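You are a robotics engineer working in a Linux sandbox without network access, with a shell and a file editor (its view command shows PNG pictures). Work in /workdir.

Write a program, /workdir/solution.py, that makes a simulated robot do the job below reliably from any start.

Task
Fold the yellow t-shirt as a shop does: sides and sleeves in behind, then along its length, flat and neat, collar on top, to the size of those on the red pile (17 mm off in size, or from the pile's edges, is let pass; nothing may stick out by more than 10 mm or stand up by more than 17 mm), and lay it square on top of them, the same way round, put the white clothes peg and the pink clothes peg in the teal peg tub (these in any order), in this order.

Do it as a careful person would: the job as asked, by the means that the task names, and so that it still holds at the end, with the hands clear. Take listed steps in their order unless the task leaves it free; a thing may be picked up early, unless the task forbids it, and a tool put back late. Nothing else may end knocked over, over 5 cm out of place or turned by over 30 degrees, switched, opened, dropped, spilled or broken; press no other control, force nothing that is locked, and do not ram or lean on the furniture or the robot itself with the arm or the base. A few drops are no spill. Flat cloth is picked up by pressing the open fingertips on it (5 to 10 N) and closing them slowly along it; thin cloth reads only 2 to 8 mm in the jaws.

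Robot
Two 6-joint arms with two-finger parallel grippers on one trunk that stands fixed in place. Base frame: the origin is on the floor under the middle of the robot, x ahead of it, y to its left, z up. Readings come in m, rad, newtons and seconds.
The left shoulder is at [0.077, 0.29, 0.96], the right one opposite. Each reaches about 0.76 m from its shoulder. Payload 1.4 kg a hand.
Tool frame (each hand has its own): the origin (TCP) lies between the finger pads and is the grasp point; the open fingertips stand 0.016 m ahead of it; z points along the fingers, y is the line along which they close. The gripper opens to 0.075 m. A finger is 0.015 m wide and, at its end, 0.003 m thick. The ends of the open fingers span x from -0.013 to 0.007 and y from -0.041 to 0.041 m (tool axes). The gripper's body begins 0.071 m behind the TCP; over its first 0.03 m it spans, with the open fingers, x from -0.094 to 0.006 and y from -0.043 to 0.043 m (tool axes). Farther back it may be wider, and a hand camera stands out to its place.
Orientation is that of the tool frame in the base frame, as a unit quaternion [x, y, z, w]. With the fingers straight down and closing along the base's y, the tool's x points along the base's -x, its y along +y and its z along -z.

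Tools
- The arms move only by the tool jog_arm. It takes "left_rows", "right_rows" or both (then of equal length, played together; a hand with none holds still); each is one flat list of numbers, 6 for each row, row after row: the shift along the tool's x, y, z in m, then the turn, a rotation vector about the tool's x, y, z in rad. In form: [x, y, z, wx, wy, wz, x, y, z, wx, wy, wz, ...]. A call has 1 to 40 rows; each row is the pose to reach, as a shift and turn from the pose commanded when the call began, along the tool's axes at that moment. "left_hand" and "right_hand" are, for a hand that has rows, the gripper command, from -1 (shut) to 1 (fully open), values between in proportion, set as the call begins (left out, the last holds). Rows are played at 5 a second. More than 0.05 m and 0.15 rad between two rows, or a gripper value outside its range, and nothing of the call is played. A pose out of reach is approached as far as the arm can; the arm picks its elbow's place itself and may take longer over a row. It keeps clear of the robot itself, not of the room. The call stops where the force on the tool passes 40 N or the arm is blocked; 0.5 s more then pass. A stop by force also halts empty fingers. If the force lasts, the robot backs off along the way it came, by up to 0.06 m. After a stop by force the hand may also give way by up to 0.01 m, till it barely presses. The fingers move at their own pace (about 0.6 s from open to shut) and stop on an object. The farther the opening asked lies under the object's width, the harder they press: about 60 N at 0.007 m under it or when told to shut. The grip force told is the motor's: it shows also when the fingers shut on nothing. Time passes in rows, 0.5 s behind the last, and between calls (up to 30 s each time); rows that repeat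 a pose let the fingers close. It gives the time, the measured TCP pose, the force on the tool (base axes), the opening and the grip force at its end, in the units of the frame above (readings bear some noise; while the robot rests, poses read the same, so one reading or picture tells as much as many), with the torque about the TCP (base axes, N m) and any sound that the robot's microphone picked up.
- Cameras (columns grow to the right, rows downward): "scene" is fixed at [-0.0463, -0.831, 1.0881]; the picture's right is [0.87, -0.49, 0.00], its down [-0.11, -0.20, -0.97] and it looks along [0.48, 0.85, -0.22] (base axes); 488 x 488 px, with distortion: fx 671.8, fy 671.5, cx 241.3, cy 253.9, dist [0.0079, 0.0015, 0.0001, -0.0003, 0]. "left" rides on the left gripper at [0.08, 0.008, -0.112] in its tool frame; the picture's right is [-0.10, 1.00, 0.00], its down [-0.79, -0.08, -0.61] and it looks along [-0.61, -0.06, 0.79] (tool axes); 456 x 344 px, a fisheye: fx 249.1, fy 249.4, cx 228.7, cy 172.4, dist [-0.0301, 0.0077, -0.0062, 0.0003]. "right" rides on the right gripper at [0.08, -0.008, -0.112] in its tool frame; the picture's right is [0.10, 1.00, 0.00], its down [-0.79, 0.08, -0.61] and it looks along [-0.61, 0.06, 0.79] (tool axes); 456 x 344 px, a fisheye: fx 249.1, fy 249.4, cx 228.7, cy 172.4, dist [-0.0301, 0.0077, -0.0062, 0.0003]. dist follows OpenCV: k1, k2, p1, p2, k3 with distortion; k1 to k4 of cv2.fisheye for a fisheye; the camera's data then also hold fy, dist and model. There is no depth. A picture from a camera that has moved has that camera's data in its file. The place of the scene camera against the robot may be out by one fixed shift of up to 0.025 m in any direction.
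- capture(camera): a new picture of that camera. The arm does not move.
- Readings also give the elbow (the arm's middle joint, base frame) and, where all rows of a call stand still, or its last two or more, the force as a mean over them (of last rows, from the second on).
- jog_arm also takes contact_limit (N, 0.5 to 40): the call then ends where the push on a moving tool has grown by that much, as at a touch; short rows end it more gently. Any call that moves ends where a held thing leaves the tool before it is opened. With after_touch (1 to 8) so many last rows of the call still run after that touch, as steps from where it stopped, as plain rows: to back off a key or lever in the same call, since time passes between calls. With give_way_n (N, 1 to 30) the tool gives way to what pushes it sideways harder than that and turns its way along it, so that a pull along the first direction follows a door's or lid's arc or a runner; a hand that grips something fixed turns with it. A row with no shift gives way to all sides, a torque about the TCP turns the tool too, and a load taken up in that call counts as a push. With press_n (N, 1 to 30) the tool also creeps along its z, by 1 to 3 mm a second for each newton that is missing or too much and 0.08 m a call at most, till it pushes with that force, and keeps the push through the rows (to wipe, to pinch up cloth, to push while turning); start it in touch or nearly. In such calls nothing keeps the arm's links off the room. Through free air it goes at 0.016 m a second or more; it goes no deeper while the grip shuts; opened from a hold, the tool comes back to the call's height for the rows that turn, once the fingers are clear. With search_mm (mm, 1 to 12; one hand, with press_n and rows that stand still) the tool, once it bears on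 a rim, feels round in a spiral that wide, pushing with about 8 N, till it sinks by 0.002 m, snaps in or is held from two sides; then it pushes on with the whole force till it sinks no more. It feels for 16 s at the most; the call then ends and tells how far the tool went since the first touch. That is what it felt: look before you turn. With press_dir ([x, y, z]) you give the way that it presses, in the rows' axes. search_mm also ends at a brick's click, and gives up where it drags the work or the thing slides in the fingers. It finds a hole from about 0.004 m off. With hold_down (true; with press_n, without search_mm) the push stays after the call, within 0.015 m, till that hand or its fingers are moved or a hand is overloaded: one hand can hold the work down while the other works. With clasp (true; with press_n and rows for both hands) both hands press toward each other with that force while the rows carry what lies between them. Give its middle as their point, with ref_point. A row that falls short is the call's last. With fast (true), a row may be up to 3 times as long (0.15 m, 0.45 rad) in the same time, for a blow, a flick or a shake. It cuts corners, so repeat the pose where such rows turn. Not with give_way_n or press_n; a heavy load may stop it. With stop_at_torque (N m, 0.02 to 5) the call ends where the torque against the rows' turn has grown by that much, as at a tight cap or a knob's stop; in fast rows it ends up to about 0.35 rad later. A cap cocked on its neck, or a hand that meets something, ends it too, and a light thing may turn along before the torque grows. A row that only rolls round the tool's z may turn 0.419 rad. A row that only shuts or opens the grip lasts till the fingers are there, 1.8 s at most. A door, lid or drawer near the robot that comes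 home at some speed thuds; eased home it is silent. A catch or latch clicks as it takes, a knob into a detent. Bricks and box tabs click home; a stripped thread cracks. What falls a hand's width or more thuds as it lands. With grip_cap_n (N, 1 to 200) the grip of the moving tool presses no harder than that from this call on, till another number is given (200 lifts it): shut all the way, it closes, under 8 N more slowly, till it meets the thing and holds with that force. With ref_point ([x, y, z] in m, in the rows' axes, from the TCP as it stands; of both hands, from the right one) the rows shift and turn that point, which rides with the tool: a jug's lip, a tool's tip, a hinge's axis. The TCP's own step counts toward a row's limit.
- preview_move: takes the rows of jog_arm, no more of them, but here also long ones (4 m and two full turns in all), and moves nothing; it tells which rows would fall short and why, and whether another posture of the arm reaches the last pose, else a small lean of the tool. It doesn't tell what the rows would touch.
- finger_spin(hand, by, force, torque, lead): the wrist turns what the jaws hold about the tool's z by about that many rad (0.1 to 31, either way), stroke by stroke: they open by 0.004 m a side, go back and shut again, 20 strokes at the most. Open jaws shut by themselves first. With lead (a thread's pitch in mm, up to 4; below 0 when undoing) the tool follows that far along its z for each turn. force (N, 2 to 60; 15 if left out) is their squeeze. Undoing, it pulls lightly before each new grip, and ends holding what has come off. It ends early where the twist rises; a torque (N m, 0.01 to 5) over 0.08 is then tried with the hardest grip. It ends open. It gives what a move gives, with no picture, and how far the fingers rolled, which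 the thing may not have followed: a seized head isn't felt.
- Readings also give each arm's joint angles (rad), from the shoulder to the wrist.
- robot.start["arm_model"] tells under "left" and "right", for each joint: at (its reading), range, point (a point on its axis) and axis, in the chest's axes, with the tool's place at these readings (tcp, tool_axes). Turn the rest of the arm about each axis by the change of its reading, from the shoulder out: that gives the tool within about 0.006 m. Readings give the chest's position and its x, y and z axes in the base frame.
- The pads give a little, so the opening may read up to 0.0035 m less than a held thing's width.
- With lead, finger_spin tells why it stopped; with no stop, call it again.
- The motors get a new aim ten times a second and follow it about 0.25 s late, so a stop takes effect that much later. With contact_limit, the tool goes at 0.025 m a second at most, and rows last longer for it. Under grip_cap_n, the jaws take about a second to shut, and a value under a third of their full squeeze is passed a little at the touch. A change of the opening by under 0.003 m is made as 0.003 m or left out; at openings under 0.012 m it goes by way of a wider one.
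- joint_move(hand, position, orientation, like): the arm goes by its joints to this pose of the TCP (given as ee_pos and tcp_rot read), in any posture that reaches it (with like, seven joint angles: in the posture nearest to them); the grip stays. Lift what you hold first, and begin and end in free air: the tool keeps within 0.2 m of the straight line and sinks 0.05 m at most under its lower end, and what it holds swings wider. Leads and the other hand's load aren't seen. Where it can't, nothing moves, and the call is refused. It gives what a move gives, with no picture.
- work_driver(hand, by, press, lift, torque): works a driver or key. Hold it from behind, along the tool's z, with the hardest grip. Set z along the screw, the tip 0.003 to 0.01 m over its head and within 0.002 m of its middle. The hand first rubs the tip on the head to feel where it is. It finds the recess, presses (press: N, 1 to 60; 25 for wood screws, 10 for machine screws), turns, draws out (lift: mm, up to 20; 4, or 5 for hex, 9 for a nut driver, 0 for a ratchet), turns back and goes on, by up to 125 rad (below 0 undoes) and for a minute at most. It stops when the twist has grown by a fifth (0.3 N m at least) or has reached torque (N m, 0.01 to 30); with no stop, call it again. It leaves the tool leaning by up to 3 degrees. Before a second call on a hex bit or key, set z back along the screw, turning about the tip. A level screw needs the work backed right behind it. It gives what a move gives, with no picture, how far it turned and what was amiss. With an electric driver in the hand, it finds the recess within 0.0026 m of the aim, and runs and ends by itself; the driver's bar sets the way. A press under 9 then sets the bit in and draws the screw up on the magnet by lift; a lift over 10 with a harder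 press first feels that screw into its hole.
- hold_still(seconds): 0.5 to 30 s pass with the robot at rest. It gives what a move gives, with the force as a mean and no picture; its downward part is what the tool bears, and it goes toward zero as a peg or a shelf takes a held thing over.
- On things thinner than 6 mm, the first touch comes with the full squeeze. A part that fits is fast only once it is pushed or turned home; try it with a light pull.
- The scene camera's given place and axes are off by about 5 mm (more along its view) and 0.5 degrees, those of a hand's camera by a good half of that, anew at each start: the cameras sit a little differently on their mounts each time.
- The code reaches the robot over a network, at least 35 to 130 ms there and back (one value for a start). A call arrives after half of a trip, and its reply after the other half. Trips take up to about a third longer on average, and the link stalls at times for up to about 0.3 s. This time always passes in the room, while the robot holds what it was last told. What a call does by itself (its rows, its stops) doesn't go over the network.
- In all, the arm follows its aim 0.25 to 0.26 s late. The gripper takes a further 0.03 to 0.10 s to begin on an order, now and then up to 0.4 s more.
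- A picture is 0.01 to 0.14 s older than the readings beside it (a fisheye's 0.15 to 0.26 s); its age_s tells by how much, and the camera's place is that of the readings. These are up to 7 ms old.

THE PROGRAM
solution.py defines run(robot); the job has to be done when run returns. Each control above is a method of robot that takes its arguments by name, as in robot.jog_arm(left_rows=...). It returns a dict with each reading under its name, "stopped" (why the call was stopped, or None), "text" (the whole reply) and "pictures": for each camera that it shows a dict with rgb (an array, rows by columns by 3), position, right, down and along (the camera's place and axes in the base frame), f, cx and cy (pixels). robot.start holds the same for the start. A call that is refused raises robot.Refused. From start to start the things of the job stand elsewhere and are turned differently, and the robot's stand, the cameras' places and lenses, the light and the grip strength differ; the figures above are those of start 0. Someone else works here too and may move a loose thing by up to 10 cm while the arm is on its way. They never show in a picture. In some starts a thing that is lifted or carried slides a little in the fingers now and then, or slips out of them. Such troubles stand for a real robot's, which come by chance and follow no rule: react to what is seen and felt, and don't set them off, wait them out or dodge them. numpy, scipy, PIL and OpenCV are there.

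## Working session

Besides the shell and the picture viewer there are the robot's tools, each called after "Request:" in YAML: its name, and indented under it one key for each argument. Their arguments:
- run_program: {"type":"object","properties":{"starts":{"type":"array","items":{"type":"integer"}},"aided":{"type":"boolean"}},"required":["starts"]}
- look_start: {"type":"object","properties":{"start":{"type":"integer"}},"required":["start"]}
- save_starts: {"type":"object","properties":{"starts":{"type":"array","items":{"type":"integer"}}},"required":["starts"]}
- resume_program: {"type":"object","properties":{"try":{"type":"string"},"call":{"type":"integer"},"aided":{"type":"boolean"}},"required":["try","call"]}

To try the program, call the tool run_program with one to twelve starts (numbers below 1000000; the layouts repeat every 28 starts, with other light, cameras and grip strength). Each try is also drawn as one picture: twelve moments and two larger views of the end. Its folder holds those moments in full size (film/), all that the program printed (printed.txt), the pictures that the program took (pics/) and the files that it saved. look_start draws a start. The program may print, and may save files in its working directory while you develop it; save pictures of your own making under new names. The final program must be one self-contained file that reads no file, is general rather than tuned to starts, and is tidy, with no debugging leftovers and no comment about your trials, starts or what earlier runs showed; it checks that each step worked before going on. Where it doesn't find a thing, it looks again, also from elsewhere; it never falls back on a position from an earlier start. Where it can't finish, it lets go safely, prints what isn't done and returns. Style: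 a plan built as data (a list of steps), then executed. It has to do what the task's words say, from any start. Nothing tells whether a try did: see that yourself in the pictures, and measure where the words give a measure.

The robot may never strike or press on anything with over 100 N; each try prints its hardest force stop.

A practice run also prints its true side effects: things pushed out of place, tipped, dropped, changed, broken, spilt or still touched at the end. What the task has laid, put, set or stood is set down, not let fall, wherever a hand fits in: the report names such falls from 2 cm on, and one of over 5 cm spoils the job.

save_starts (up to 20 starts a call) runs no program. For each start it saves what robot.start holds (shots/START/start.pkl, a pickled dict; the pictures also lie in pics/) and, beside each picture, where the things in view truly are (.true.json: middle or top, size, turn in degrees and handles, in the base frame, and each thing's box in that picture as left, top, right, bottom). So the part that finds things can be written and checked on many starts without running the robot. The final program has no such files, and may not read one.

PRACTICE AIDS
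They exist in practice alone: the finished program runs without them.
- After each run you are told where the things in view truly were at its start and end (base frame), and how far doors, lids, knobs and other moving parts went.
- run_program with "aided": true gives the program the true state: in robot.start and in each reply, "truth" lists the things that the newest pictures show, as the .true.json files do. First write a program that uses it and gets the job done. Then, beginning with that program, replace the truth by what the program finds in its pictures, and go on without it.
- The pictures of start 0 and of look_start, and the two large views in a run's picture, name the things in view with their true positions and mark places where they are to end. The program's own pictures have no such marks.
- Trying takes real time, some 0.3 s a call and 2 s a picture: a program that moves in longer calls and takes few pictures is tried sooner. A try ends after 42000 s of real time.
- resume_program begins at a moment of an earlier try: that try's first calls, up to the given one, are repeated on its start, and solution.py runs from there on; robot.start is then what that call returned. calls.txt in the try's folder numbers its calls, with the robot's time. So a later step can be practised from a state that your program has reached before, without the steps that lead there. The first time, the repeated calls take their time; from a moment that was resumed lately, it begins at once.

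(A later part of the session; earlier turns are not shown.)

```bash
cd /workdir && cat src/e_planner.py src/f_shapes.py
```

```text
# ---------------------------------------------------------------- planning the arms' postures

BALLS = np.array([0.02, 0.03, 0.03, 0.05, 0.038, 0.027, 0.016, 0.048, 0.046, 0.06, 0.048, 0.045, 0.05, 0.04, 0.04, 0.04])
TRANSIT_ROWS, HOVER_HEIGHTS, HOVER_ASIDE = 7, (0.085, 0.05, 0.025, 0.01), (0.06, 0.025, 0.0, 0.0)
TOUCH_ROW = TRANSIT_ROWS + len(HOVER_HEIGHTS)
OPEN_ROW, HOLD_ROW = TOUCH_ROW + 1, TOUCH_ROW + 2


def bodies(base, q):
    """For many postures at once: the fingertips, the tool's y and z axes, and the centres of the arm's BALLS."""
    swing, lift, bend, tilt, yaw, roll = np.moveaxis(q[..., None], -2, 0)
    out = np.concatenate([np.cos(swing), np.sin(swing), 0 * swing], -1)
    side = out[..., [1, 0, 2]] * [-1, 1, 0]

    def ray(angle):
        return np.sin(angle) * out + np.cos(angle) * UP

    elbow = base + SHOULDER * out + UPPER_ARM * ray(lift)
    knuckle = elbow + FOREARM * ray(lift + bend + FOREARM_BEND)
    back, ahead, under = -ray(lift + bend), ray(lift + bend + tilt), ray(lift + bend + tilt + np.pi / 2)
    wrist = knuckle + WRIST * ahead
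    across, z = np.cos(yaw) * side + np.sin(yaw) * ahead, np.cos(yaw) * ahead - np.sin(yaw) * side
    x, y = np.cos(roll) * under + np.sin(roll) * across, np.cos(roll) * across - np.sin(roll) * under
    tip = wrist + TIP[0] * x + TIP[2] * z
    roots = tip - 0.03 * x - 0.07 * z
    return tip, y, z, np.stack([
        tip - 0.008 * x - 0.035 * z, roots + 0.033 * y, roots - 0.033 * y, wrist + 0.082 * z, wrist + 0.04 * z,
        tip + 0.08 * x - 0.13 * z, tip + 0.035 * x - 0.13 * z, wrist, wrist - 0.045 * under, knuckle,
        knuckle + 0.08 * back, knuckle + 0.16 * back, knuckle + 0.24 * back,
        *(base + share * (elbow - base) for share in (0.25, 0.5, 0.75))], -2)


class Block:
    """An upright box that the arms keep clear of."""

    def __init__(self, centre, turn, half, top):
        self.centre, self.turn, self.half, self.top = np.asarray(centre, float), turn, np.asarray(half, float), top

    def beyond(self, places):
        return abs((np.asarray(places)[..., :2] - self.centre) @ rot_z(self.turn)[:2, :2]) - self.half

    def gap(self, places):
        """Signed distance of places (x, y) or points (x, y, z)."""
        over = self.beyond(places)
        if np.shape(places)[-1] == 3:
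            over = np.concatenate([over, places[..., 2:] - self.top], -1)
        return norm(np.maximum(over, 0)) + np.minimum(over.max(-1), 0)


TRUNK = [Block((0.0, 0.0), 0.0, (0.158, 0.445), 0.897), Block((0.0, 0.0), 0.0, (0.03, 0.03), 2.0)]


class Grasp:
    """How the open fingers take hold, and the `least` that they then hold.

    They touch down with `force`, `slide` on over the table, and shut while the hand moves on by `scoop`. To let go they
    open by `release`. The hand gives other things a `berth`.
    """

    def __init__(self, opening, force, least, release, scoop=0.0, slide=0.0, berth=0.012):
        self.opening, self.force, self.least, self.release = opening, force, least, release
        self.scoop, self.slide, self.berth = scoop, slide, berth


class Way:
    """Where a hand's fingertips are to be row by row, the direction in which they close, and their lean that way.

    `twist`, `tilt` and `slack` say by how much the closing, the pointing and the place may comfortably be off.
    """

    def __init__(self, places, closing, twist, lean=0.0, tilt=0.8, slack=0.001):
        self.places = np.array(places, float)
        self.closing, self.twist, self.lean, self.tilt, self.slack = (np.broadcast_to(v, len(self.places)).astype(float)
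                                                                      for v in (closing, twist, lean, tilt, slack))
        self.pointing = np.c_[(heading(self.closing) * np.sin(self.lean)).T, -np.cos(self.lean)]

    @classmethod
    def like(cls, places, tool, slack):
        """A way on which the hand keeps this orientation."""
        way = cls(places, angle_of(np.cross(UP, tool[:, 0]) if abs(tool[2, 1]) > 0.7 else tool[:, 1]), 0.2, 0.0, 0.3, slack)
        way.pointing[:] = tool[:, 2]
        return way

    def with_approach(self, grasp, side):
        """The way with an approach before it that comes down from the arm's own `side`."""
        first, inward = np.r_[np.zeros(HOLD_ROW, int), :len(self.places)], heading(self.closing[0])
        way = Way(*(v[first] for v in (self.places, self.closing, self.twist, self.lean, self.tilt, self.slack)))
        way.places[:HOLD_ROW] -= grasp.scoop * np.r_[inward * np.cos(self.lean[0]), np.sin(self.lean[0])]
        way.places[:OPEN_ROW, :2] -= grasp.slide * inward
        way.places[:TOUCH_ROW, 2] += np.r_[[0.15] * TRANSIT_ROWS, HOVER_HEIGHTS]
        way.places[TRANSIT_ROWS:TOUCH_ROW, 1] += side * np.array(HOVER_ASIDE)
        way.slack[TRANSIT_ROWS:TOUCH_ROW] += 0.2 * np.array(HOVER_ASIDE)
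        way.twist[:TRANSIT_ROWS] = way.tilt[:TRANSIT_ROWS] = way.slack[:TRANSIT_ROWS] = 9.0
        return way


class Course:
    """Joint tracks along the hands' ways that keep within the joints' ranges and clear of everything.

    With a `grasp`, they begin with the approach that it needs.
    """

    def __init__(self, ways, blocks, grasp=None):
        self.arms, self.blocks, self.grasp = list(ways), blocks, grasp
        self.ways = [way.with_approach(grasp, arm.sign * (len(ways) - 1)) if grasp else way for arm, way in ways.items()]
        self.length, self.row = len(self.ways[0].places), HOLD_ROW if grasp else 0
        rows = np.arange(self.length)[:, None]
        self.transit = (rows < TRANSIT_ROWS) & bool(grasp)
        self.berth = np.r_[0.012, 0.012, [grasp.berth if grasp else 0.012] * 7] + 0.02 * self.transit
        self.level = (rows == TOUCH_ROW) & bool(grasp and not grasp.slide)
        self.start = np.concatenate([arm.aim + arm.joint_error(arm.aim) for arm in self.arms])
        self.idle = [bodies(arm.partner.base, arm.partner.aim)[3] for arm in self.arms]
        guesses = itertools.product(*(self.guesses(arm, way) for arm, way in zip(self.arms, self.ways)))
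        rough = min((self.improve(np.hstack(guess), 7) for guess in guesses), key=lambda result: result[0])
        self.cost, q = self.improve(rough[1], 25)
        jumps = np.diff(q[self.row:], axis=0, prepend=q[[self.row]] if grasp else self.start[None])
        self.fault = max(abs(self.strains(q)[0]).max(), abs(jumps).max() / 0.12)
        self.sound = self.fault < 5
        self.tracks = {arm: np.array([row - arm.joint_error(row) for row in q[:, 6 * i:6 * i + 6]])
                       for i, arm in enumerate(self.arms)}

    def part(self, rows):
        return {arm: np.array([np.interp(rows, np.arange(self.length), joint) for joint in track.T]).T
                for arm, track in self.tracks.items()}

    def guesses(self, arm, way):
        bearings = np.unwrap([arm.bearing(p) for p in way.places])
        rolls = np.unwrap(bearings + np.pi / 2 - way.closing, period=np.pi) * (way.twist.min() < 3)
        wanted = (rolls.max() + rolls.min()) / 2 if self.grasp else rolls[0] - arm.aim[5]
        rolls -= np.pi * np.round(wanted / np.pi)
        other = rolls - np.pi * np.sign(rolls.mean() + 1e-9)
        leans = np.clip((arm.distance(way.places) - 0.42) * 3, 0, 1.3) + 3 * np.maximum(way.places[:, 2] - 0.95, 0)
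        options = [rolls] + [other] * bool(self.grasp and abs(other).max() < 2.4)
        if way.lean.min() > 1.2:
            sides = (-1, 1) if self.grasp else np.sign(arm.aimed_pose()[1][2:, 1])
            bearings, leans, options = way.closing, way.lean, np.outer(sides, np.full(self.length, np.pi / 2))
        if not self.grasp:
            yield np.tile(arm.aim, (self.length, 1))
        for option in options:
            q = np.array([inverse(arm.base, p, tool_frame(bearing, min(lean, 1.7), roll))
                          for p, bearing, lean, roll in zip(way.places, bearings, leans, np.clip(option, -1.9, 1.9))])
            if self.grasp:
                q[:TRANSIT_ROWS] = np.linspace(arm.aim, q[0], TRANSIT_ROWS + 1)[1:]
            yield np.clip(q, JOINT_LOW + 0.1, JOINT_HIGH)

    def strains(self, q):
        """What must hold and what is only wished for, each scaled so that 1 is slight."""
        musts, wishes, balls = [], [], []
        for i, (arm, way) in enumerate(zip(self.arms, self.ways)):
            joints = q[..., 6 * i:6 * i + 6]
            read = joints - arm.error[:6]
            tip, y, z, centres = bodies(arm.base + arm.error[22:25], joints)
            balls.append(np.stack([centres, bodies(arm.base, read)[3]]))
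            hand = balls[-1][..., 1:10, :]
            gaps = [block.gap(hand[0]) - self.berth for block in self.blocks] + [block.gap(hand[1]) - 0.032 for block in TRUNK]
            gaps = np.min(gaps + [hand[0][..., 2] - TABLE - 0.002, norm(hand[1] - arm.base) - 0.082], 0) - BALLS[1:10]
            musts += [(tip - way.places) / way.slack[:, None], np.minimum(gaps, 0) / 0.002,
                      np.maximum(TABLE + 0.1 - tip[..., 2:], 0) * self.transit / 0.005,
                      (read - np.clip(read, JOINT_LOW, JOINT_HIGH)) / 0.005, y[..., 2:] * self.level / 0.015,
                      np.maximum(z[..., 2:] + 0.69, 0) * self.level / 0.01,
                      np.maximum(0.85 - read[..., 2:3], 0) * self.level / 0.06]
            astray = y[..., 0] * np.sin(way.closing) - y[..., 1] * np.cos(way.closing)
            wishes += [np.stack([astray, 0.7 * (y * way.pointing).sum(-1)], -1) / way.twist[:, None],
                       (z - way.pointing) / way.tilt[:, None], np.maximum(1.2 - read[..., 2:3], 0) / 0.35]
        one, other = (balls + self.idle)[:2]
        gaps = (norm(one[..., None, :] - other[..., None, :, :]) - BALLS - BALLS[:, None]).min((0, -1))
        musts.append(np.maximum(0.028 + 0.05 * self.transit - gaps, 0) / 0.002)
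        wishes.append(np.maximum(0.06 - gaps, 0) / 0.03)
        return np.concatenate(musts, -1), np.concatenate(wishes, -1)

    def improve(self, q, rounds):
        """Damped Gauss-Newton on the strains and on the tracks' roughness."""
        count, width = q.shape
        stiffness, damping = 0.2**-2, 30.0

        def cost_of(track):
            steps = np.diff(track, axis=0, prepend=self.start[None])
            return sum((part**2).sum() for part in self.strains(track)) + stiffness * (steps**2).sum()

        cost = cost_of(q)
        for _ in range(rounds):
            strain = np.concatenate(self.strains(q + 1e-5 * np.eye(width + 1, width, -1)[:, None]), -1)
            change = ((strain[1:] - strain[0]) * 1e5).transpose(1, 0, 2)
            steps = np.diff(q, axis=0, prepend=self.start[None], append=q[-1:])
            slope = (change @ strain[0][..., None])[..., 0] - stiffness * np.diff(steps, axis=0)
            squares, bands = change @ change.transpose(0, 2, 1), np.zeros((width + 1, count, width))
            for k in range(width):
                bands[k, :, :width - k] = np.diagonal(squares, k, 1, 2)
            bands[width] = -stiffness
            diagonal = bands[0] + stiffness * np.r_[[2] * (count - 1), 1][:, None]
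            for _ in range(6):
                bands[0] = diagonal + damping
                trial = q - solveh_banded(bands.reshape(width + 1, -1), slope.ravel(), lower=True).reshape(q.shape)
                gain = cost - cost_of(trial)
                damping *= 0.4 if gain > 0 else 8
                if gain > 0:
                    q, cost = trial, cost - gain
                    break
            if gain < 0.02:
                break
        return cost, q


# ---------------------------------------------------------------- outlines and patterns

class Line:
    """Evenly spaced points along a line, with the normals to its right."""

    def __init__(self, corners, step=0.004):
        corners = np.asarray(corners, float)
        along = np.r_[0, np.cumsum(norm(np.diff(corners, axis=0)))]
        marks = np.linspace(0, along[-1], max(int(along[-1] / step), 1) + 1)
        knots = np.array([np.interp(marks, along, column) for column in corners.T]).T
        self.points, self.normals = (knots[1:] + knots[:-1]) / 2, unit(np.diff(knots, axis=0))[:, ::-1] * [1, -1]

    def __add__(self, other):
        joined = copy.copy(self)
        joined.points, joined.normals = np.r_[self.points, other.points], np.r_[self.normals, other.normals]
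        return joined

    def part(self, chosen, frame):
        """The chosen points, as they lie in this frame."""
        line = copy.copy(self)
        line.points, line.normals = frame.local(self.points[chosen]), self.normals[chosen] @ frame.axes.T
        return line

    def widened(self, by):
        return self.points + by * self.normals


class Frame:
    """Where a pattern lies on the table, or many such places at once."""

    def __init__(self, origin, turn):
        self.origin, self.turn = np.asarray(origin, float), turn
        self.across, self.up = self.axes = np.array([heading(turn).T, heading(turn + np.pi / 2).T])

    def __call__(self, *local):
        local = np.squeeze(local)
        return self.origin + local[..., :1] * self.across + local[..., 1:] * self.up

    def __getitem__(self, index):
        return Frame(self.origin[index], self.turn[index])

    def local(self, places):
        return (places - self.origin) @ self.axes.T


class Outline(Line):
    """The rim of the largest patch of a mask."""

    def __init__(self, mask, grid):
        contours = cv2.findContours(mask.astype(np.uint8), cv2.RETR_EXTERNAL, cv2.CHAIN_APPROX_NONE)[0]
        contour = max(contours, key=cv2.contourArea)
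        self.grid, self.area = grid, cv2.contourArea(contour) * grid.cell**2
        self.mask = cv2.drawContours(np.zeros(mask.shape, np.uint8), [contour], 0, 1, -1)
        rim = ndimage.gaussian_filter1d(grid.places(contour[:, 0]), 0.002 / grid.cell, axis=0, mode="wrap")
        super().__init__(np.r_[rim, rim[:1]], 0.002)
        self.normals = unit(ndimage.gaussian_filter1d(self.normals, 1.5, axis=0, mode="wrap"))
        self.points += self.normals * grid.cell / 2
        self.centre = centroid(self.points)
        self.tree = cKDTree(np.c_[self.points, 0.008 * self.normals])

    def misses(self, pattern, frame):
        """For each point of the placed pattern, how far off the rim is in place and direction, and its index."""
        return self.tree.query(np.c_[frame(pattern.points), 0.008 * pattern.normals @ frame.axes])

    def agreement(self, pattern, frame, tolerance=0.005):
        return np.exp(-0.5 * (self.misses(pattern, frame)[0] / tolerance)**2).mean()

    def refine(self, pattern, frame, reach=0.015, tolerance=0.004):
        for scale in np.geomspace(reach, tolerance, 8):
            misses, nearest = self.misses(pattern, frame)
            points, normals = frame(pattern.points), pattern.normals @ frame.axes
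            pivot = points.mean(0)
            rows = np.c_[normals, (left_of((points - pivot).T).T * normals).sum(1)]
            weighted = rows.T / (1 + (misses / scale)**2)**2
            step = np.linalg.solve(weighted @ rows + np.diag([0.3, 0.3, 0.003]),
                                   weighted @ ((self.points[nearest] - points) * normals).sum(1))
            frame = Frame(pivot + step[:2] + rot_z(step[2])[:2, :2] @ (frame.origin - pivot), frame.turn + step[2])
        return frame

    def find(self, pattern, count=8):
        """The frames in which the pattern fits best, best first."""
        points, normals, peaks = self.points[::2], self.normals[::2], []
        pivot = pattern.points.mean(0)
        for turn in np.arange(0, 2 * np.pi, 0.1):
            frame = Frame((0, 0), turn)
            i, j = np.nonzero(normals @ (pattern.normals @ frame.axes).T > 0.95)
            votes, xs, ys = np.histogram2d(*(points[i] - frame(pattern.points - pivot)[j] - self.centre).T,
                                           np.arange(-0.4, 0.4, 0.008))
            votes = cv2.GaussianBlur(votes, (0, 0), 1)
            x, y = np.unravel_index(votes.argmax(), votes.shape)
            peaks.append((votes.max(), Frame(self.centre + [xs[x] + 0.004, ys[y] + 0.004] - frame(pivot), turn)))
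        frames = [self.refine(pattern, frame) for _, frame in sorted(peaks, key=lambda peak: -peak[0])[:count]]
        return sorted(frames, key=lambda frame: -self.agreement(pattern, frame))


def mirrored(corners):
    return [(-x, y) for x, y in corners[::-1]]


def both_sides(corners):
    return {1: Line(corners), -1: Line(mirrored(corners))}


# The flat shirt: x runs across it and y up from the middle of its hem.
HALF_BODY, ARMPIT, NECK_PEAK = 0.159, 0.258, (0.051, 0.437)
SHOULDER_END, CUFF = (0.137, 0.394), [(0.195, 0.240), (0.240, 0.311)]
HALF_COLLAR = [(0.075, 0.421), (0.060, 0.427), NECK_PEAK, (0.036, 0.429), (0.02, 0.425), (0.0, 0.423)]
COLLAR = Line(HALF_COLLAR + mirrored(HALF_COLLAR))
SLOPES = both_sides([SHOULDER_END, HALF_COLLAR[0]])
SLEEVES = both_sides([(HALF_BODY, ARMPIT), *CUFF, (0.21, 0.343), (0.173, 0.373), SHOULDER_END])
SIDES = both_sides([(HALF_BODY, 0.0), (HALF_BODY, ARMPIT - 0.02)])
HEMS = both_sides([(0.0, 0.0), (HALF_BODY, 0.0)])
YOKE = COLLAR + SLOPES[1] + SLOPES[-1]
BODY = YOKE + SIDES[1] + SIDES[-1] + HEMS[1] + HEMS[-1]


class Packet:
    """The rectangle that a folded shirt fills, from its outline and roughly its turn."""

    def __init__(self, outline, turn):
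        for _ in range(4):
            askew = wrap(angle_of(outline.normals.T) - turn, np.pi / 2)
            straight = (abs(askew) < 0.25) & (Frame(outline.centre, turn).local(outline.points)[:, 1] < 0.07)
            turn += askew[straight].sum() / (straight.sum() + 1)
        frame = Frame(outline.centre, turn)
        x, y = frame.local(outline.points).T
        left, right = (np.median(x[(abs(y) < 0.06) & (side * x > 0)]) for side in (-1, 1))
        fold, top = np.median(y[(abs(x) < 0.05) & (y < 0)]), (y[x < 0].max() + y[x > 0].max()) / 2
        self.frame = Frame(frame((left + right) / 2, (fold + top) / 2), turn)
        self.size, self.outline = np.array([right - left, top - fold]), outline
```

```bash
cd /workdir && cat src/g_scene.py src/i_sight.py src/m_pegs.py
```

```text
# ---------------------------------------------------------------- the things on the table

PEGS = ("white peg", "pink peg")
SIZES = {"white peg": (0.07, 0.021, 0.016), "pink peg": (0.07, 0.021, 0.016), "tub": (0.11, 0.075, 0.04)}
FOLDED, PILE_HEIGHT = np.array([0.189, 0.229]), 0.042


def long_axis(outline):
    m = cv2.moments(np.float32(outline) * 1000)
    return np.arctan2(2 * m["mu11"], m["mu20"] - m["mu02"]) / 2


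def shared_outline(views, grid, height, colour):
    """The outline, at this height, of what has the colour in every view that sees it."""
    mask, seen = True, False
    for view in views:
        image, quality = rectify(view, grid, height)
        mask, seen = mask & (colour(Colours(image)) | (quality <= 0)), seen | (quality > 0)
    mask = ndimage.binary_opening(mask & seen, iterations=2)
    if mask.sum() * grid.cell**2 < 0.002:
        raise Trouble("a thing is not where it was seen before")
    return Outline(mask, grid)


class Scene:
    """Where the things lie, and where the table is free."""

    def __init__(self, rig):
        self.rig, self.survey = rig, Survey(rig)
        self.things = {}
        self.pile = self.shirt = None
        self.shirt_views = []

    def explore(self):
        self.survey.run()
        self.map_table()
        self.find_pile()
        for name in SIZES:
            self.locate(name)

    def map_table(self):
        """Finds the shirt, and beyond it where the table's other things begin."""
        grid = Grid((0.45, 0.25), 0.75, 0.01)
        places = grid.all_places()[self.survey.margin(grid.all_places()) > 0.03]
        counts = np.zeros((len(places), 3))
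        for view in self.survey.views:
            colours = Colours(view.image())
            masks = np.dstack([view.clear(), colours.table, colours.shirt]) & view.clear()[..., None]
            at = np.clip(view.pixels(on_plane(places, 0.0)), 0, [455, 343]).astype(int)
            counts += masks[at[:, 1], at[:, 0]]
        seen, bare, yellow = counts.T
        shirt = (yellow > 0.5 * seen) & (yellow > 3)
        if not shirt.any():
            raise Trouble("the yellow shirt is not in sight")
        table = Frame(np.median(places[shirt], axis=0), self.survey.table[0])
        self.shirt = disc(table.origin, 0.17)
        along = table.local(places)[:, 1]
        taken = np.sort(np.r_[along[(bare < 0.3 * seen) & (along > 0.3) & (places[:, 0] > 0.22)], [0.7] * 9])
        self.things["others"] = Block(table(0.0, taken[8] + 0.49), table.turn, (1.0, 0.5), TABLE + 0.3)
        for arm, columns in self.rig.outlooks.items():
            clear = (self.things["others"].gap(bodies(arm.base, columns[0])[3]) - BALLS).min(1) > 0.02
            self.rig.outlooks[arm] = [column[clear] for column in columns]

    def find_pile(self):
        place = self.survey.places["pile"]
        for arm in self.rig.by_distance(place):
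            views = self.rig.look_round(arm, disc(place, 0.17), 3)
            outline = shared_outline(views, Grid(place, 0.2, 0.001), 0.025, lambda colours: colours.things["pile"])
            collar = outline.find(COLLAR)[0]
            if outline.agreement(COLLAR, collar, 0.003) > 0.75:
                self.pile = Frame(Packet(outline, collar.turn).frame.origin, collar.turn)
                self.things["pile"] = Block(self.pile.origin, collar.turn, FOLDED / 2, TABLE + PILE_HEIGHT)
                return
        raise Trouble("the collar of the red pile is not to be seen")

    def sightings(self, name, place):
        for radius in (0.07, 0.3):
            for arm in self.rig.by_distance(place):
                for view in self.rig.look_round(arm, disc(place, radius), 3):
                    for outline in find_landmark(view, Colours(view.image()), name, 0.6):
                        if self.on_table(centroid(outline)) and self.things["pile"].gap(centroid(outline)) > 0.008:
                            yield outline

    def locate(self, name):
        """Looks for a peg or the tub, first where it last was, till it is seen from close by."""
        for _ in range(4):
            last = self.survey.places[name]
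            outline = next(self.sightings(name, last), None)
            if outline is None:
                break
            place = self.survey.places[name] = centroid(outline)
            if norm(place - last) < 0.03:
                size = np.array(SIZES[name])
                self.things[name] = Block(place, long_axis(outline), size[:2] / 2, TABLE + size[2])
                return self.things[name]
        raise Trouble(f"the {name} is not to be seen")

    def on_table(self, places):
        return (self.survey.margin(places) > -0.02) & (self.things["others"].gap(places) > -0.02)

    def level(self, places):
        """The height of what lies under all of these places, or None at the pile's edge."""
        gaps = self.things["pile"].gap(np.array(places))
        return 0.0 if gaps.min() > 0.012 else PILE_HEIGHT if gaps.max() < -0.012 else None

    def blocks(self, *but):
        return [block for name, block in self.things.items() if name not in but]

    def gap(self, places, *but):
        return np.min([block.gap(places) for block in self.blocks(*but) + TRUNK[:1]], 0)

    def room(self, places, *but):
        """How far these places are from the table's edges, the robot and the things."""
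        return np.minimum(self.survey.margin(places), self.gap(places, *but))

    def spots(self, step, turns):
        """Frames all over the table."""
        places = Grid((0.45, 0.1), 0.65, step).all_places().reshape(-1, 2)
        places = places[self.on_table(places)]
        return Frame(np.repeat(places, len(turns), 0), np.tile(turns, len(places)))


# ---------------------------------------------------------------- seeing the shirt

FLANKS = {side: SLOPES[side] + SLEEVES[side] + SIDES[side] for side in (1, -1)}
CORNERS = {side: SIDES[side] + HEMS[side] for side in (1, -1)}
RIGHT_ANGLE = Line([(-0.15, 0.0), (0.0, 0.0), (0.0, 0.15)])
OPEN_SHOULDER = COLLAR + SLOPES[-1]
OPEN_HALF = COLLAR + FLANKS[-1] + HEMS[-1]
WHOLE_SHIRT = BODY + SLEEVES[1] + SLEEVES[-1]
PINCH_DEPTH = 0.027


class Grip:
    """Where the inner finger stands on the cloth, the direction in which the outer one closes, and its leeway."""

    def __init__(self, place, closing, twist):
        self.place, self.closing, self.twist = place, closing, twist

    def suited_to(self, arm):
        """The grip crossing the rim as obliquely as this arm needs to reach it."""
        swivel = min(np.linspace(-0.9, 0.9, 13), key=lambda turn: abs(turn) - 40 * min(
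            arm.spare_pinch(self.place, self.closing + turn, self.twist) + 0.01, 0))
        inward = PINCH_DEPTH * heading(self.closing)
        return Grip(self.place + (np.cos(swivel) - 1) * inward + np.sin(swivel) / 2 * left_of(inward),
                    self.closing + swivel, self.twist)


class Sight:
    """The shirt from above: its outline, where the print on its chest shows, and what is `seen` at all."""

    def __init__(self, outline, colours, seen):
        self.outline, self.seen = outline, seen
        inside = ndimage.binary_erosion(outline.mask, iterations=4)
        self.print = outline.grid.all_places()[ndimage.binary_opening(colours.print & inside)]

    def face_up(self, frame):
        return (norm(self.print - frame(0.0, 0.283)) < 0.08).sum() * self.outline.grid.cell**2 > 1.5e-4

    def pose(self):
        """The frame in which the flat shirt explains most of the outline."""
        patterns = (BODY, *FLANKS.values(), CORNERS[1] + CORNERS[-1])
        frames = [frame for pattern in patterns for frame in self.outline.find(pattern, 5)]
        return max(frames, key=lambda frame: self.shows(WHOLE_SHIRT, frame))

    def shows(self, pattern, frame):
        return self.outline.agreement(pattern, frame, 0.008)

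    def edge_grip(self, index, twist, depth=PINCH_DEPTH):
        """A grip across the rim at one of its points."""
        points = self.outline.points
        along = points[(index + 7) % len(points)] - points[index - 7]
        inward = left_of(unit(along))
        return Grip(points[index] + depth * inward, angle_of(inward), twist)

    def grip_near(self, place, twist):
        return self.edge_grip(norm(self.outline.points - place).argmin(), twist)

    def hem_grip(self, frame, side):
        """A grip at this corner of the hem; None if the rim has no corner thereabouts."""
        points = frame.local(self.outline.points) * [side, 1]
        off = norm(points - (HALF_BODY, 0.0))
        index = np.where(off < 0.16, points @ (0.7, -1.0), -np.inf).argmax()
        return self.edge_grip(index, 0.8) if off[index] < 0.12 else None

    def open_side(self):
        """The frames that go with the hem's corner and with the shoulder on the side x < 0; None unless both show."""
        yokes = [self.outline.refine(OPEN_SHOULDER, frame, 0.008)
                 for pattern in (OPEN_SHOULDER + SLEEVES[-1], OPEN_HALF) for frame in self.outline.find(pattern, 5)]
        yoke = max(yokes, key=lambda frame: self.shows(OPEN_SHOULDER, frame) + 2 * self.shows(WHOLE_SHIRT, frame))
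        for hem in self.outline.find(CORNERS[-1], 16):
            if (min(self.shows(CORNERS[-1], hem), self.shows(OPEN_SHOULDER, yoke)) > 0.72
                    and abs(wrap(hem.turn - yoke.turn)) < 0.6 and norm(hem(-0.11, 0.25) - yoke(-0.11, 0.25)) < 0.05):
                return hem, yoke
        return None

    def line_grips(self, frames, lines):
        """Grips at the hem and at the shoulder of the open side, so far from the shirt's middle."""
        for frame, line, sign in zip(frames, lines, (1, -1)):
            points = frame.local(self.outline.points)
            edge = (sign * points[abs(points[:, 0] + line) < 0.003, 1]).min()
            yield Grip(frame(-line, sign * (edge + PINCH_DEPTH)), frame.turn + sign * np.pi / 2, 0.3)

    def is_hem_corner(self, place):
        return any(self.shows(RIGHT_ANGLE, frame) > 0.88 and norm(frame.origin - place) < 0.06
                   for frame in self.outline.find(RIGHT_ANGLE))

    def shows_shoulder(self, frame, side):
        return norm(self.outline.points - frame(side * 0.13, 0.398)).min() < 0.035

    def grip_far_from(self, place):
        return self.edge_grip(norm(self.outline.points - place).argmax(), 0.7, 0.03)


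class Eyes:
    """Looks for the shirt where it is expected, and farther afield till all of it is seen; views serve till a grasp."""

    def __init__(self, rig, scene):
        self.rig, self.scene = rig, scene

    def sight(self, views, centre, height):
        grid = Grid(centre, 0.45, 0.0015)
        image, seen = top_view(views, grid, height)
        colours, on_table = Colours(image), self.scene.on_table(grid.all_places())
        mask = ndimage.binary_opening((colours.shirt | colours.print) & seen & on_table, iterations=2)
        return Sight(Outline(mask, grid), colours, seen) if mask.sum() * grid.cell**2 > 0.004 else None

    def look(self, height=0.005):
        centre, views = self.scene.shirt.mean(0), self.scene.shirt_views
        places = np.vstack([centre + (self.scene.shirt[k::1 + k] - centre) * share
                            for k, share in enumerate((1.0, 0.75, 0.5, 0.25))])
        for turn in range(5):
            size = norm(places - places.mean(0)).max()
            if turn or not views:
                views += self.rig.look_at(self.rig.by_distance(places.mean(0))[0], places, 1 + min(int(size / 0.11), 3))
            sight = self.sight(views, centre, height)
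            if sight is None:
                places = self.scene.spots(0.07, [0.0]).origin
                continue
            outline, grid = sight.outline, sight.outline.grid
            whole = np.r_[outline.points, grid.all_places()[::10, ::10][outline.mask[::10, ::10] > 0]]
            cut = whole[~grid.sample(ndimage.binary_erosion(sight.seen, iterations=5), whole)]
            if not len(cut):
                self.scene.shirt = outline.widened(0.03)[::10]
                return sight
            places, centre = disc(cut[len(cut) // 2], 0.1), outline.centre
        raise Trouble("the yellow shirt is not to be seen")


# ---------------------------------------------------------------- the pegs

PEG_GRASP = Grasp(0.045, 0.0, 0.006, 0.03)


class Pegs:
    """Moves the clothes pegs out of the shirt's way, and later into their tub."""

    def __init__(self, rig, scene, hands):
        self.rig, self.scene, self.hands = rig, scene, hands

    @staticmethod
    def ways(arm, peg, place, turn, height):
        closing = peg.turn + np.pi / 2
        swing = arm.bearing(place) - arm.bearing(peg.centre)
        final = closing + swing + wrap(turn - peg.turn - swing, np.pi)
        stops = ((peg.centre, 0.0, closing, 0.06), (peg.centre, 0.08, closing, 0.3), (place, 0.08, final, 0.15),
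                 (place, height, final, 0.1))
        return ways_through({arm: [station(*stop, tilt=0.4) for stop in stops]}, np.array([0.02, 0.035, 0.013]))

    def shift(self, name, options, may_lower=lambda view: True):
        """Takes the peg along the first of the ways that can be followed; True if it was set down at its end."""
        hands = self.hands
        course = hands.plan(options, PEG_GRASP, name)
        if course is None:
            raise Trouble(f"the {name} is out of reach")
        if not hands.take(course):
            return False
        arm, places = course.arms[0], course.ways[0].places
        overhead = np.flatnonzero(norm(places[:, :2] - places[-1, :2]) < 0.001)[0]
        arrived = hands.follow(course, overhead) and may_lower(self.rig.snap(arm)) and hands.follow(course)
        if not arrived and arm.width > HOLDS_CLOTH:
            hands.advance(course, HOLD_ROW)
        self.scene.survey.places[name] = arm.pose()[0][:2]
        hands.let_go([arm], PEG_GRASP.release)
        return arrived

    def intrusion(self, places):
        """How far these places lie within the part of the table that the shirt needs."""
        along = left_of(heading(self.scene.survey.table[0]))
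        return (places - self.scene.pile.origin) @ along

    def parking(self, name, peg):
        """Ways to free spots beside the pile or the tub."""
        scene = self.scene
        spots = scene.spots(0.01, np.arange(0, np.pi, 0.2))
        spots = spots[(self.intrusion(spots.origin) < 0.2) & (scene.survey.margin(spots.origin) > 0.03)]
        rim = ((-0.04, 0), (0.04, 0), (0, -0.035), (0, 0.035), (0, 0), *itertools.product((-0.03, 0.03), (-0.015, 0.015)))
        room = np.min([scene.room(spots(x, y), name) for x, y in rim], 0)
        cost = worry(-self.intrusion(spots.origin), 0.04) + worry(room - 0.012, 0.008)
        for arm in self.rig.by_distance(scene.things["tub"].centre):
            reach = arm.spare_pinch(spots.origin, spots.turn + np.pi / 2, 0.0)
            costs = np.where((room > 0.004) & (reach > 0), cost + worry(reach - 0.02, 0.01), np.inf)
            for _ in range(4):
                if np.isfinite(costs).any():
                    spot = spots[costs.argmin()]
                    costs[(norm(spots.origin - spot.origin) < 0.03) & (abs(spots.turn - spot.turn) < 0.7)] = np.inf
                    yield self.ways(arm, peg, spot.origin, spot.turn, 0.002)

    def clear_away(self, name):
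        """Lays the peg down where the shirt will not sweep over it."""
        moved = False
        for _ in range(5):
            peg = self.scene.locate(name)
            if self.intrusion(peg.centre) < (0.1 if moved else 0.0):
                return
            moved = self.shift(name, self.parking(name, peg))
        raise Trouble(f"the {name} could not be moved aside")

    def contents(self, tub):
        """Where in the tub the pegs that it holds are seen."""
        grid = Grid(tub.centre, 0.07, 0.001)
        view = next(self.rig.look_round(self.rig.by_distance(tub.centre)[0], disc(tub.centre, 0.07), 1))
        colours, places = Colours(rectify(view, grid, 0.015)[0]), grid.all_places()
        found = {name: places[colours.in_tub[name] & (tub.gap(places) < -0.004)] for name in PEGS}
        return {name: seen.mean(0) for name, seen in found.items() if len(seen) > 150}

    def into_tub(self, peg, tub, contents):
        """Ways into the emptier half of the tub, the deepest first."""
        inside = Frame(tub.centre, tub.turn)
        half = inside(0.0, -np.copysign(0.01, sum(inside.local(place)[1] for place in contents.values())))
        for height in (0.01, 0.02, 0.035, 0.05):
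            for arm in self.rig.by_distance(tub.centre):
                nearer = inside(np.clip(inside.local(arm.base[:2]), [-0.012, -0.008], [0.012, 0.008]))
                for place in (half, nearer):
                    yield self.ways(arm, peg, place, tub.turn, height)

    def tub_is_below(self, view):
        tub = self.scene.things["tub"]
        around = on_plane(disc(tub.centre, 0.06), 0.03)
        at = np.clip(view.pixels(around[tub.gap(around[:, :2]) < 0]), 0, [455, 343]).astype(int)[:, ::-1]
        seen = clear_pixels(view.arm.side, False)[tuple(at.T)]
        return seen.sum() < 8 or Colours(view.image()).table[tuple(at[seen].T)].mean() < 0.3

    def put_in_tub(self, name):
        for _ in range(6):
            tub = self.scene.locate("tub")
            contents = self.contents(tub)
            if name in contents:
                del self.scene.things[name]
                return
            self.shift(name, self.into_tub(self.scene.locate(name), tub, contents), self.tub_is_below)
        raise Trouble(f"the {name} could not be put into the tub")
```

```bash
cd /workdir && cat src/c_motion.py dev/spyshirt.py
```

```text
# ---------------------------------------------------------------- motion

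class Rig:
    """Moves both arms in the base frame, making up for their calibration and friction."""

    def __init__(self, robot):
        self.robot = robot
        self.left, self.right = Arm("left", robot.start), Arm("right", robot.start)
        self.arms = self.right.partner, self.left.partner = [self.left, self.right]
        self.outlooks = {arm: self.make_outlooks(arm) for arm in self.arms}

    def note(self, reply):
        for arm in self.arms:
            arm.update(reply)

    def get_in_step(self, arm, q):
        """An absolute move, after which the commanded pose is known."""
        p, tool = forward(arm.base, q)
        reply = self.robot.joint_move(hand=arm.side, position=(p - TIP_AHEAD * tool[:, 2]).tolist(),
                                      orientation=Rotation.from_matrix(tool).as_quat().tolist())
        arm.way = np.sign(q - arm.read)
        self.note(reply)
        arm.aim, arm.command, arm.in_step = q.copy(), q.copy(), True

    def recover(self, arm):
        """After a call that broke off: up into free air and back in step."""
        p, tool = forward(arm.base, arm.read)
        away = 0.04 * UP * (p[2] < TABLE + 0.12) + 0.02 * unit(forward(arm.base, arm.rest_joints())[0] - p)
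        self.note(self.robot.jog_arm(**{arm.side + "_rows": [float(x) for share in (0.7, 1.4)
                                                             for x in (*(share * tool.T @ away), 0, 0, 0)]}))
        for q in (np.clip(arm.read, JOINT_LOW + 0.05, JOINT_HIGH - 0.05), arm.rest_joints()):
            try:
                return self.get_in_step(arm, q)
            except self.robot.Refused:
                continue
        raise Trouble(f"the {arm.side} arm is stuck")

    @staticmethod
    def commands(arm, track, pushes):
        """Joint commands that lead the track by the friction and press down with the given forces."""
        way, last, out = arm.way, arm.aim, []
        for q, push in zip(track, pushes):
            way = np.clip(way + (q - last) / 0.004, -1, 1)
            points, axes, tool = skeleton(arm.base, q)
            torque = np.cross(axes, points[5] + tool @ TIP - points) @ (-push * UP)
            out.append(q + JOINT_LAG * way + torque / JOINT_STIFFNESS)
            last = q
        return np.clip(out, JOINT_LOW - [0, 0, 0.08, 0.03, 0.03, 0.04], JOINT_HIGH + 0.035), way

    def play(self, tracks, jaws=None, push=0.0, settle=0):
        """Plays joint tracks of equal length; False if the robot broke them off."""
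        count = len(next(iter(tracks.values())))
        plans, ways = {}, {}
        for arm, track in tracks.items():
            commands, ways[arm] = self.commands(arm, track, np.broadcast_to(push, count))
            plans[arm] = [arm.command, *commands, *[commands[-1]] * settle]
        longest, i = 0.0, 1
        while i < len(plans[arm]):
            size = max(self.row_size(a, plan[i - 1], plan[i]) for a, plan in plans.items())
            if size > 2.9:
                for plan in plans.values():
                    plan.insert(i, (plan[i - 1] + plan[i]) / 2)
            else:
                longest, i = max(longest, size), i + 1
        for first in range(1, i, 40):
            call = {"fast": True} if longest > 0.98 else {}
            for arm, plan in plans.items():
                call[arm.side + "_rows"] = self.rows(arm, plan[first - 1], plan[first:first + 40])
                if jaws and arm in jaws:
                    arm.jaw = jaws[arm]
                    call[arm.side + "_hand"] = float(np.clip(2 * arm.jaw / JAW_OPEN - 1, -1, 1))
            reply = self.robot.jog_arm(**call)
            self.note(reply)
            if reply["stopped"] or "out of reach" in reply["text"]:
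                for arm in plans:
                    arm.aim, arm.command, arm.in_step = arm.read.copy(), arm.read.copy(), False
                return False
        for arm, plan in plans.items():
            arm.aim, arm.command, arm.way = np.array(tracks[arm][-1]), plan[-1], ways[arm]
        return True

    def allows(self, tracks):
        """Asks the robot whether it would follow these tracks."""
        call = {}
        for arm, track in tracks.items():
            commands = self.commands(arm, track, np.zeros(len(track)))[0]
            call[arm.side + "_rows"] = self.rows(arm, arm.command, commands[::-1 - len(track) // 40][::-1])
        try:
            return "would meet" not in self.robot.preview_move(**call)["text"]
        except self.robot.Refused:
            return True

    @staticmethod
    def rows(arm, origin, commands):
        p0, tool0 = forward(arm.base, origin)
        rows = []
        for q in commands:
            p, tool = forward(arm.base, q)
            rows += [*(tool0.T @ (p - p0 - TIP_AHEAD * (tool[:, 2] - tool0[:, 2]))), *turn_of(tool0.T @ tool)]
        return [float(x) for x in rows]

    def row_size(self, arm, q0, q1):
        row = self.rows(arm, q0, [q1])
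        return max(norm(row[:3]) / 0.05, norm(row[3:]) / 0.15)

    def swing(self, goals, jaws=None, settle=0, floor=0.1):
        """Moves by the joints through free air, keeping the fingertips `floor` above the table on the way."""
        count = int(max(np.ceil(abs((q - arm.aim) * [1, 1, 1, 0.7, 0.7, 0.6]).max() / 0.2) for arm, q in goals.items()))
        count = max(count, 1)
        tracks = {}
        for arm, goal in goals.items():
            tracks[arm] = [arm.aim + (goal - arm.aim) * i / count for i in range(1, count + 1)]
            for q in tracks[arm][:-1]:
                while forward(arm.base, q)[0][2] < TABLE + floor and q[1] > -0.9:
                    q[1] -= 0.03
        if not self.play(tracks, jaws, settle=settle):
            for arm in goals:
                self.recover(arm)

    def grip(self, jaws, rows=3, push=0.0):
        return self.play({arm: [arm.aim] * rows for arm in jaws}, jaws, push)

    def rest(self, *arms):
        goals = {arm: arm.rest_joints() for arm in arms if abs(arm.rest_joints() - arm.aim).max() > 0.02}
        if goals:
            self.swing(goals)

    def snap(self, arm):
        return View(arm, np.array(self.robot.capture(camera=arm.side)["pictures"][arm.side]["rgb"]))

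    def view_from(self, arm, q):
        self.swing({arm: q}, {arm: 0.0}, settle=2)
        if arm.width > 0.004:
            self.grip({arm: 0.0}, 2)
        return self.snap(arm)

    @staticmethod
    def make_outlooks(arm):
        """Postures well above the table to look from, with the camera's place and axes in each."""
        postures = np.random.default_rng(1).uniform([-1.2, -0.5, 0.5, 0.3, -0.8, -1.8], [1.2, 1.3, 2.0, 1.48, 0.8, 1.8],
                                                    (7000, 6))
        kept = []
        for q in postures:
            p, tool = forward(arm.base, q)
            if p[2] > TABLE + 0.17 and 0.22 < p[0] < 0.7 and tool[2, 2] < -0.5 and -0.1 < p[1] * arm.sign < 0.48:
                kept.append((q, p + tool @ arm.mount[0], tool @ arm.mount[1]))
        return [np.array(column) for column in zip(*kept)]

    def outlook_quality(self, arm, points):
        """For each outlook and point, how sharply and how squarely the point is seen past the other arm."""
        _, places, axes = self.outlooks[arm]
        offsets = points - places[:, None]
        at = np.clip(arm.lens.pixels(offsets @ axes), 0, [455, 343]).astype(int)
        clear = ndimage.binary_erosion(clear_pixels(arm.side, True), iterations=6)
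        balls = bodies(arm.partner.base, arm.partner.aim)[3] - places[:, None]
        along = np.maximum(unit(offsets) @ balls.transpose(0, 2, 1), 0)
        hidden = (norm(balls)[:, None]**2 - along**2 < BALLS**2).any(-1)
        return (clear[at[..., 1], at[..., 0]] & ~hidden) * abs(offsets[..., 2])**3 / norm(offsets)**4

    def free_outlooks(self, arm):
        """Parks the other arm unless it holds something, and tells which outlooks can be reached past it."""
        other = arm.partner
        if not other.holding:
            self.rest(other)
        balls = bodies(arm.base, np.linspace(arm.rest_joints(), self.outlooks[arm][0], 3)[1:])[3]
        gaps = norm(balls[..., None, :] - bodies(other.base, other.aim)[3]) - BALLS - BALLS[:, None]
        return gaps.min((0, 2, 3)) > 0.05

    def look_at(self, arm, places, count):
        """`count` views that together show these places on the table best."""
        quality = self.free_outlooks(arm)[:, None] * self.outlook_quality(arm, on_plane(places, 0.0))
        chosen = []
        for _ in range(3 * count):
            chosen = chosen[1:] if len(chosen) == count else chosen
            had = quality[chosen].max(0) if chosen else 0.0
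            chosen.append(np.log(np.maximum(quality, had) + 0.01 * quality + 0.05).sum(1).argmax())
        postures = sorted(self.outlooks[arm][0][chosen], key=lambda q: abs(q - arm.aim).max())
        return [self.view_from(arm, np.clip(q - arm.joint_error(q), JOINT_LOW, JOINT_HIGH)) for q in postures]

    def look_round(self, arm, places, count):
        """Views of these places from `count` different sides, taken as they are asked for."""
        self.rest(arm.partner)
        postures, cameras, _ = self.outlooks[arm]
        merit = np.log(self.outlook_quality(arm, on_plane(places, 0.02)) + 0.05).sum(1)
        for _ in range(count):
            best = merit.argmax()
            merit[norm(cameras - cameras[best]) < 0.09] = -np.inf
            yield self.view_from(arm, np.clip(postures[best] - arm.joint_error(postures[best]), JOINT_LOW, JOINT_HIGH))

    def by_distance(self, place):
        return sorted(self.arms, key=lambda arm: (arm.holding, arm.distance(place)))


STORE = []; WALL = 2300; LAST = [None]
def keys(sc):
    T = SPY.truth
    if 'yellow t-shirt' not in T: return None
    if 'folded red t-shirt' not in T: return None
    if 'shift' not in vars(SPY):
        SPY.turn = np.mean([a.error[0] for a in sc.rig.arms]); SPY.shift = sc.pile.origin - rot_z(SPY.turn)[:2, :2] @ np.array(T['folded red t-shirt']['centre'][:2])
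    t = T['yellow t-shirt']; return np.array(t['own_corners'] + [t['neck'], t['centre']]) @ rot_z(SPY.turn).T + np.r_[SPY.shift, -TABLE]
_tv = top_view
def top_view(views, grid, height):
    r = _tv(views, grid, height); top_view.last = (views, grid, height, r[0]); return r
NOTE = ['']
def _look(eyes, sight, *a):
    if LAST[0] is top_view.last[0][0].rgb: return
    LAST[0] = top_view.last[0][0].rgb
    if time.time() - SPY.t0 > WALL and NOTE[0] in ('end', 'ends', 'middle', 'side', 'hem'): raise KeyboardInterrupt
    views, g, h, img = top_view.last; K = keys(eyes.scene); img = img.copy(); o = sight.outline
    STORE.append(dict(views=pack(views), K=K, c=o.centre, h=h, note=NOTE[0], truth=dict(SPY.truth))); pickle.dump(STORE, open('looks.pkl', 'wb')); n = len(STORE)
    text = '%d/%d %s' % (START, n, NOTE[0])
    if K is not None:
        for i, k in enumerate(K[:5]):
            u = tuple(g.pixels(k).astype(int)); cv2.circle(img, u, 2, (255, 0, 0), -1); cv2.putText(img, 'hHsSn'[i], u, 0, .6, (255, 0, 0), 1)
        text += ' h%.0f' % (1000 * (SPY.truth['yellow t-shirt']['top_z'] - TABLE))
    mid = g.pixels((o.points.min(0) + o.points.max(0)) / 2); half = 190 if np.ptp(o.points, axis=0).max() > .33 else 120
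    img = cv2.resize(cv2.getRectSubPix(img.clip(0, 255).astype(np.uint8), (2 * half, 2 * half), tuple(mid.tolist())), (380, 380), interpolation=cv2.INTER_CUBIC)
    cv2.putText(img, text, (5, 20), 0, .7, (255, 255, 255), 2); save('look%02d' % n, img); L('look', n, NOTE[0], round(o.area, 3), o.centre, text.split()[-1])
    if NOTE[0] in ('its_length', 'the_pile'):
        for cam in ('scene',): save('side%02d' % n, np.array(SPY.capture(camera=cam)['pictures'][cam]['rgb']))
        y, r = (SPY.truth.get(t) for t in ('yellow t-shirt', 'folded red t-shirt'))
        if y and r:
            f = Frame(r['centre'][:2], np.radians(r['yaw'])); f = Frame(f.origin, eyes.scene.pile.turn + wrap(f.turn - eyes.scene.pile.turn, np.pi))
            L('  truth', (f.local(np.array(y['corners'] + [y['neck'], y['centre']])[:, :2]) * 1000).round().astype(int).tolist())
watch(Eyes, 'look', _look)
watch(Sight, 'pose', lambda s, f: L('  pose', f.origin, round(f.turn % 6.283, 2), 'up' * bool(s.face_up(f)), [round(s.shows(p, f), 2).item() for p in (COLLAR, FLANKS[1], FLANKS[-1], BODY)]))
_moves = Spreader.moves
def _m(s, *a):
    for m in _moves(s, *a): NOTE[0] = m[0]; L(' try', m[0], *[g.place for g in m[1].values()]); yield m
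Spreader.moves = _m
watch(Lay, 'ways', lambda s, r, g, f, *a: L('  lay', f.origin, round(float(f.turn), 2)))
watch(Strip, '__init__', lambda s, r, *a: L('  strip', (s.sides.T * 1000).round().astype(int).tolist(), s.length, 'collar', s.collar, 'hem', s.farthest(-1, -1), 'tip', s.farthest(-1, .1), s.frame.origin, s.frame.turn))
watch(Packet, '__init__', lambda s, r, *a: L('  packet', s.size, s.frame.origin, s.frame.turn))
def MM(v): return (np.array(v) * 1000).round().astype(int).tolist()
_check = Stacker.check
def check(s, p):
    P = s.scene.pile; rim = P.local(p.outline.points); L('  RESULT', MM(p.size), MM(P.local(p.frame.origin)), round(wrap(p.frame.turn - P.turn), 3), 'over r,c,l,f', MM(np.r_[rim.max(0), -rim.min(0)] - np.tile(FOLDED / 2, 2))); return _check(s, p)
Stacker.check = check
watch(Eyes, 'sight', lambda s, r, *a: setattr(Eyes, 'last', r))
watch(Stacker, 'watch', lambda s, f, a, *o: (Eyes.last and _look(s.eyes, Eyes.last)) or L(f is not o[-1],'  seen', MM(s.scene.pile.local(f.origin)), round(wrap(f.turn - s.scene.pile.turn), 3), 'hold', MM(f.local(a.aimed_pose()[0][:2])), 'hand', MM(s.scene.pile.local(a.aimed_pose()[0][:2])), round(wrap(angle_of(a.pose()[1][:, 2]) - s.scene.pile.turn - ALONG), 3)))
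def _haul(h, r, short=0.):
    P = h.scene.pile; L('  haul', h.arm.side[0], round(h.entry - ALONG, 2), 'cost %.1f' % h.cost, 'from', MM(P.local(h.places[0])), round(wrap(h.turns[0] - P.turn), 2), 'tw', (h.pointings - h.turns - h.entry)[[0, 12]].round(2), 'expect', MM(P.local(h.expected.origin)), round(wrap(h.expected.turn - P.turn), 3), 'end', MM(P.local(h.places[-1])), round(wrap(h.turns[-1] - P.turn), 3))
    w = r[h.arm]; STORE[-1]['haul'] = dict(places=P.local(w.places[:, :2]), point=w.closing - P.turn, turn=h.turns[0] - P.turn, entry=h.entry, pile=(P.origin, P.turn))
watch(Haul, 'ways', _haul)
if START % 2: BOARDING_LIFT = 2.0
_follow = Hands.follow
def follow(s, c, row=-1):
    if c.grasp is None and c.length > 16:
        for k in (13, 10, 7, 4):
            if not _follow(s, c, c.length - k): return False
            save('board%02d_%02d' % (len(STORE), 20 - k), np.array(SPY.capture(camera='scene')['pictures']['scene']['rgb']))
    return _follow(s, c, row)
Hands.follow = follow
_run, _plan = run, make_plan
def print(*a): L('PRINT', *a)
def make_plan(rig):
    plan = _plan(rig)
    for st in plan:
        def act(*a, st=st, f=st.action):
            L('STEP', st.name); NOTE[0] = '_'.join(st.name.split()[-2:]); f(*a)
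            if f.__name__ in ('explore', 'clear_away'): keep_scene(getattr(f.__self__, 'scene', f.__self__))
        st.action = act
    return plan
def run(robot):
    global SPY
    SPY = Spy(robot)
    try: _run(SPY)
    except KeyboardInterrupt: L('PRINT wall')
    except Exception: L('CRASH', traceback.format_exc()[-900:]); builtins.print('CRASH')
```

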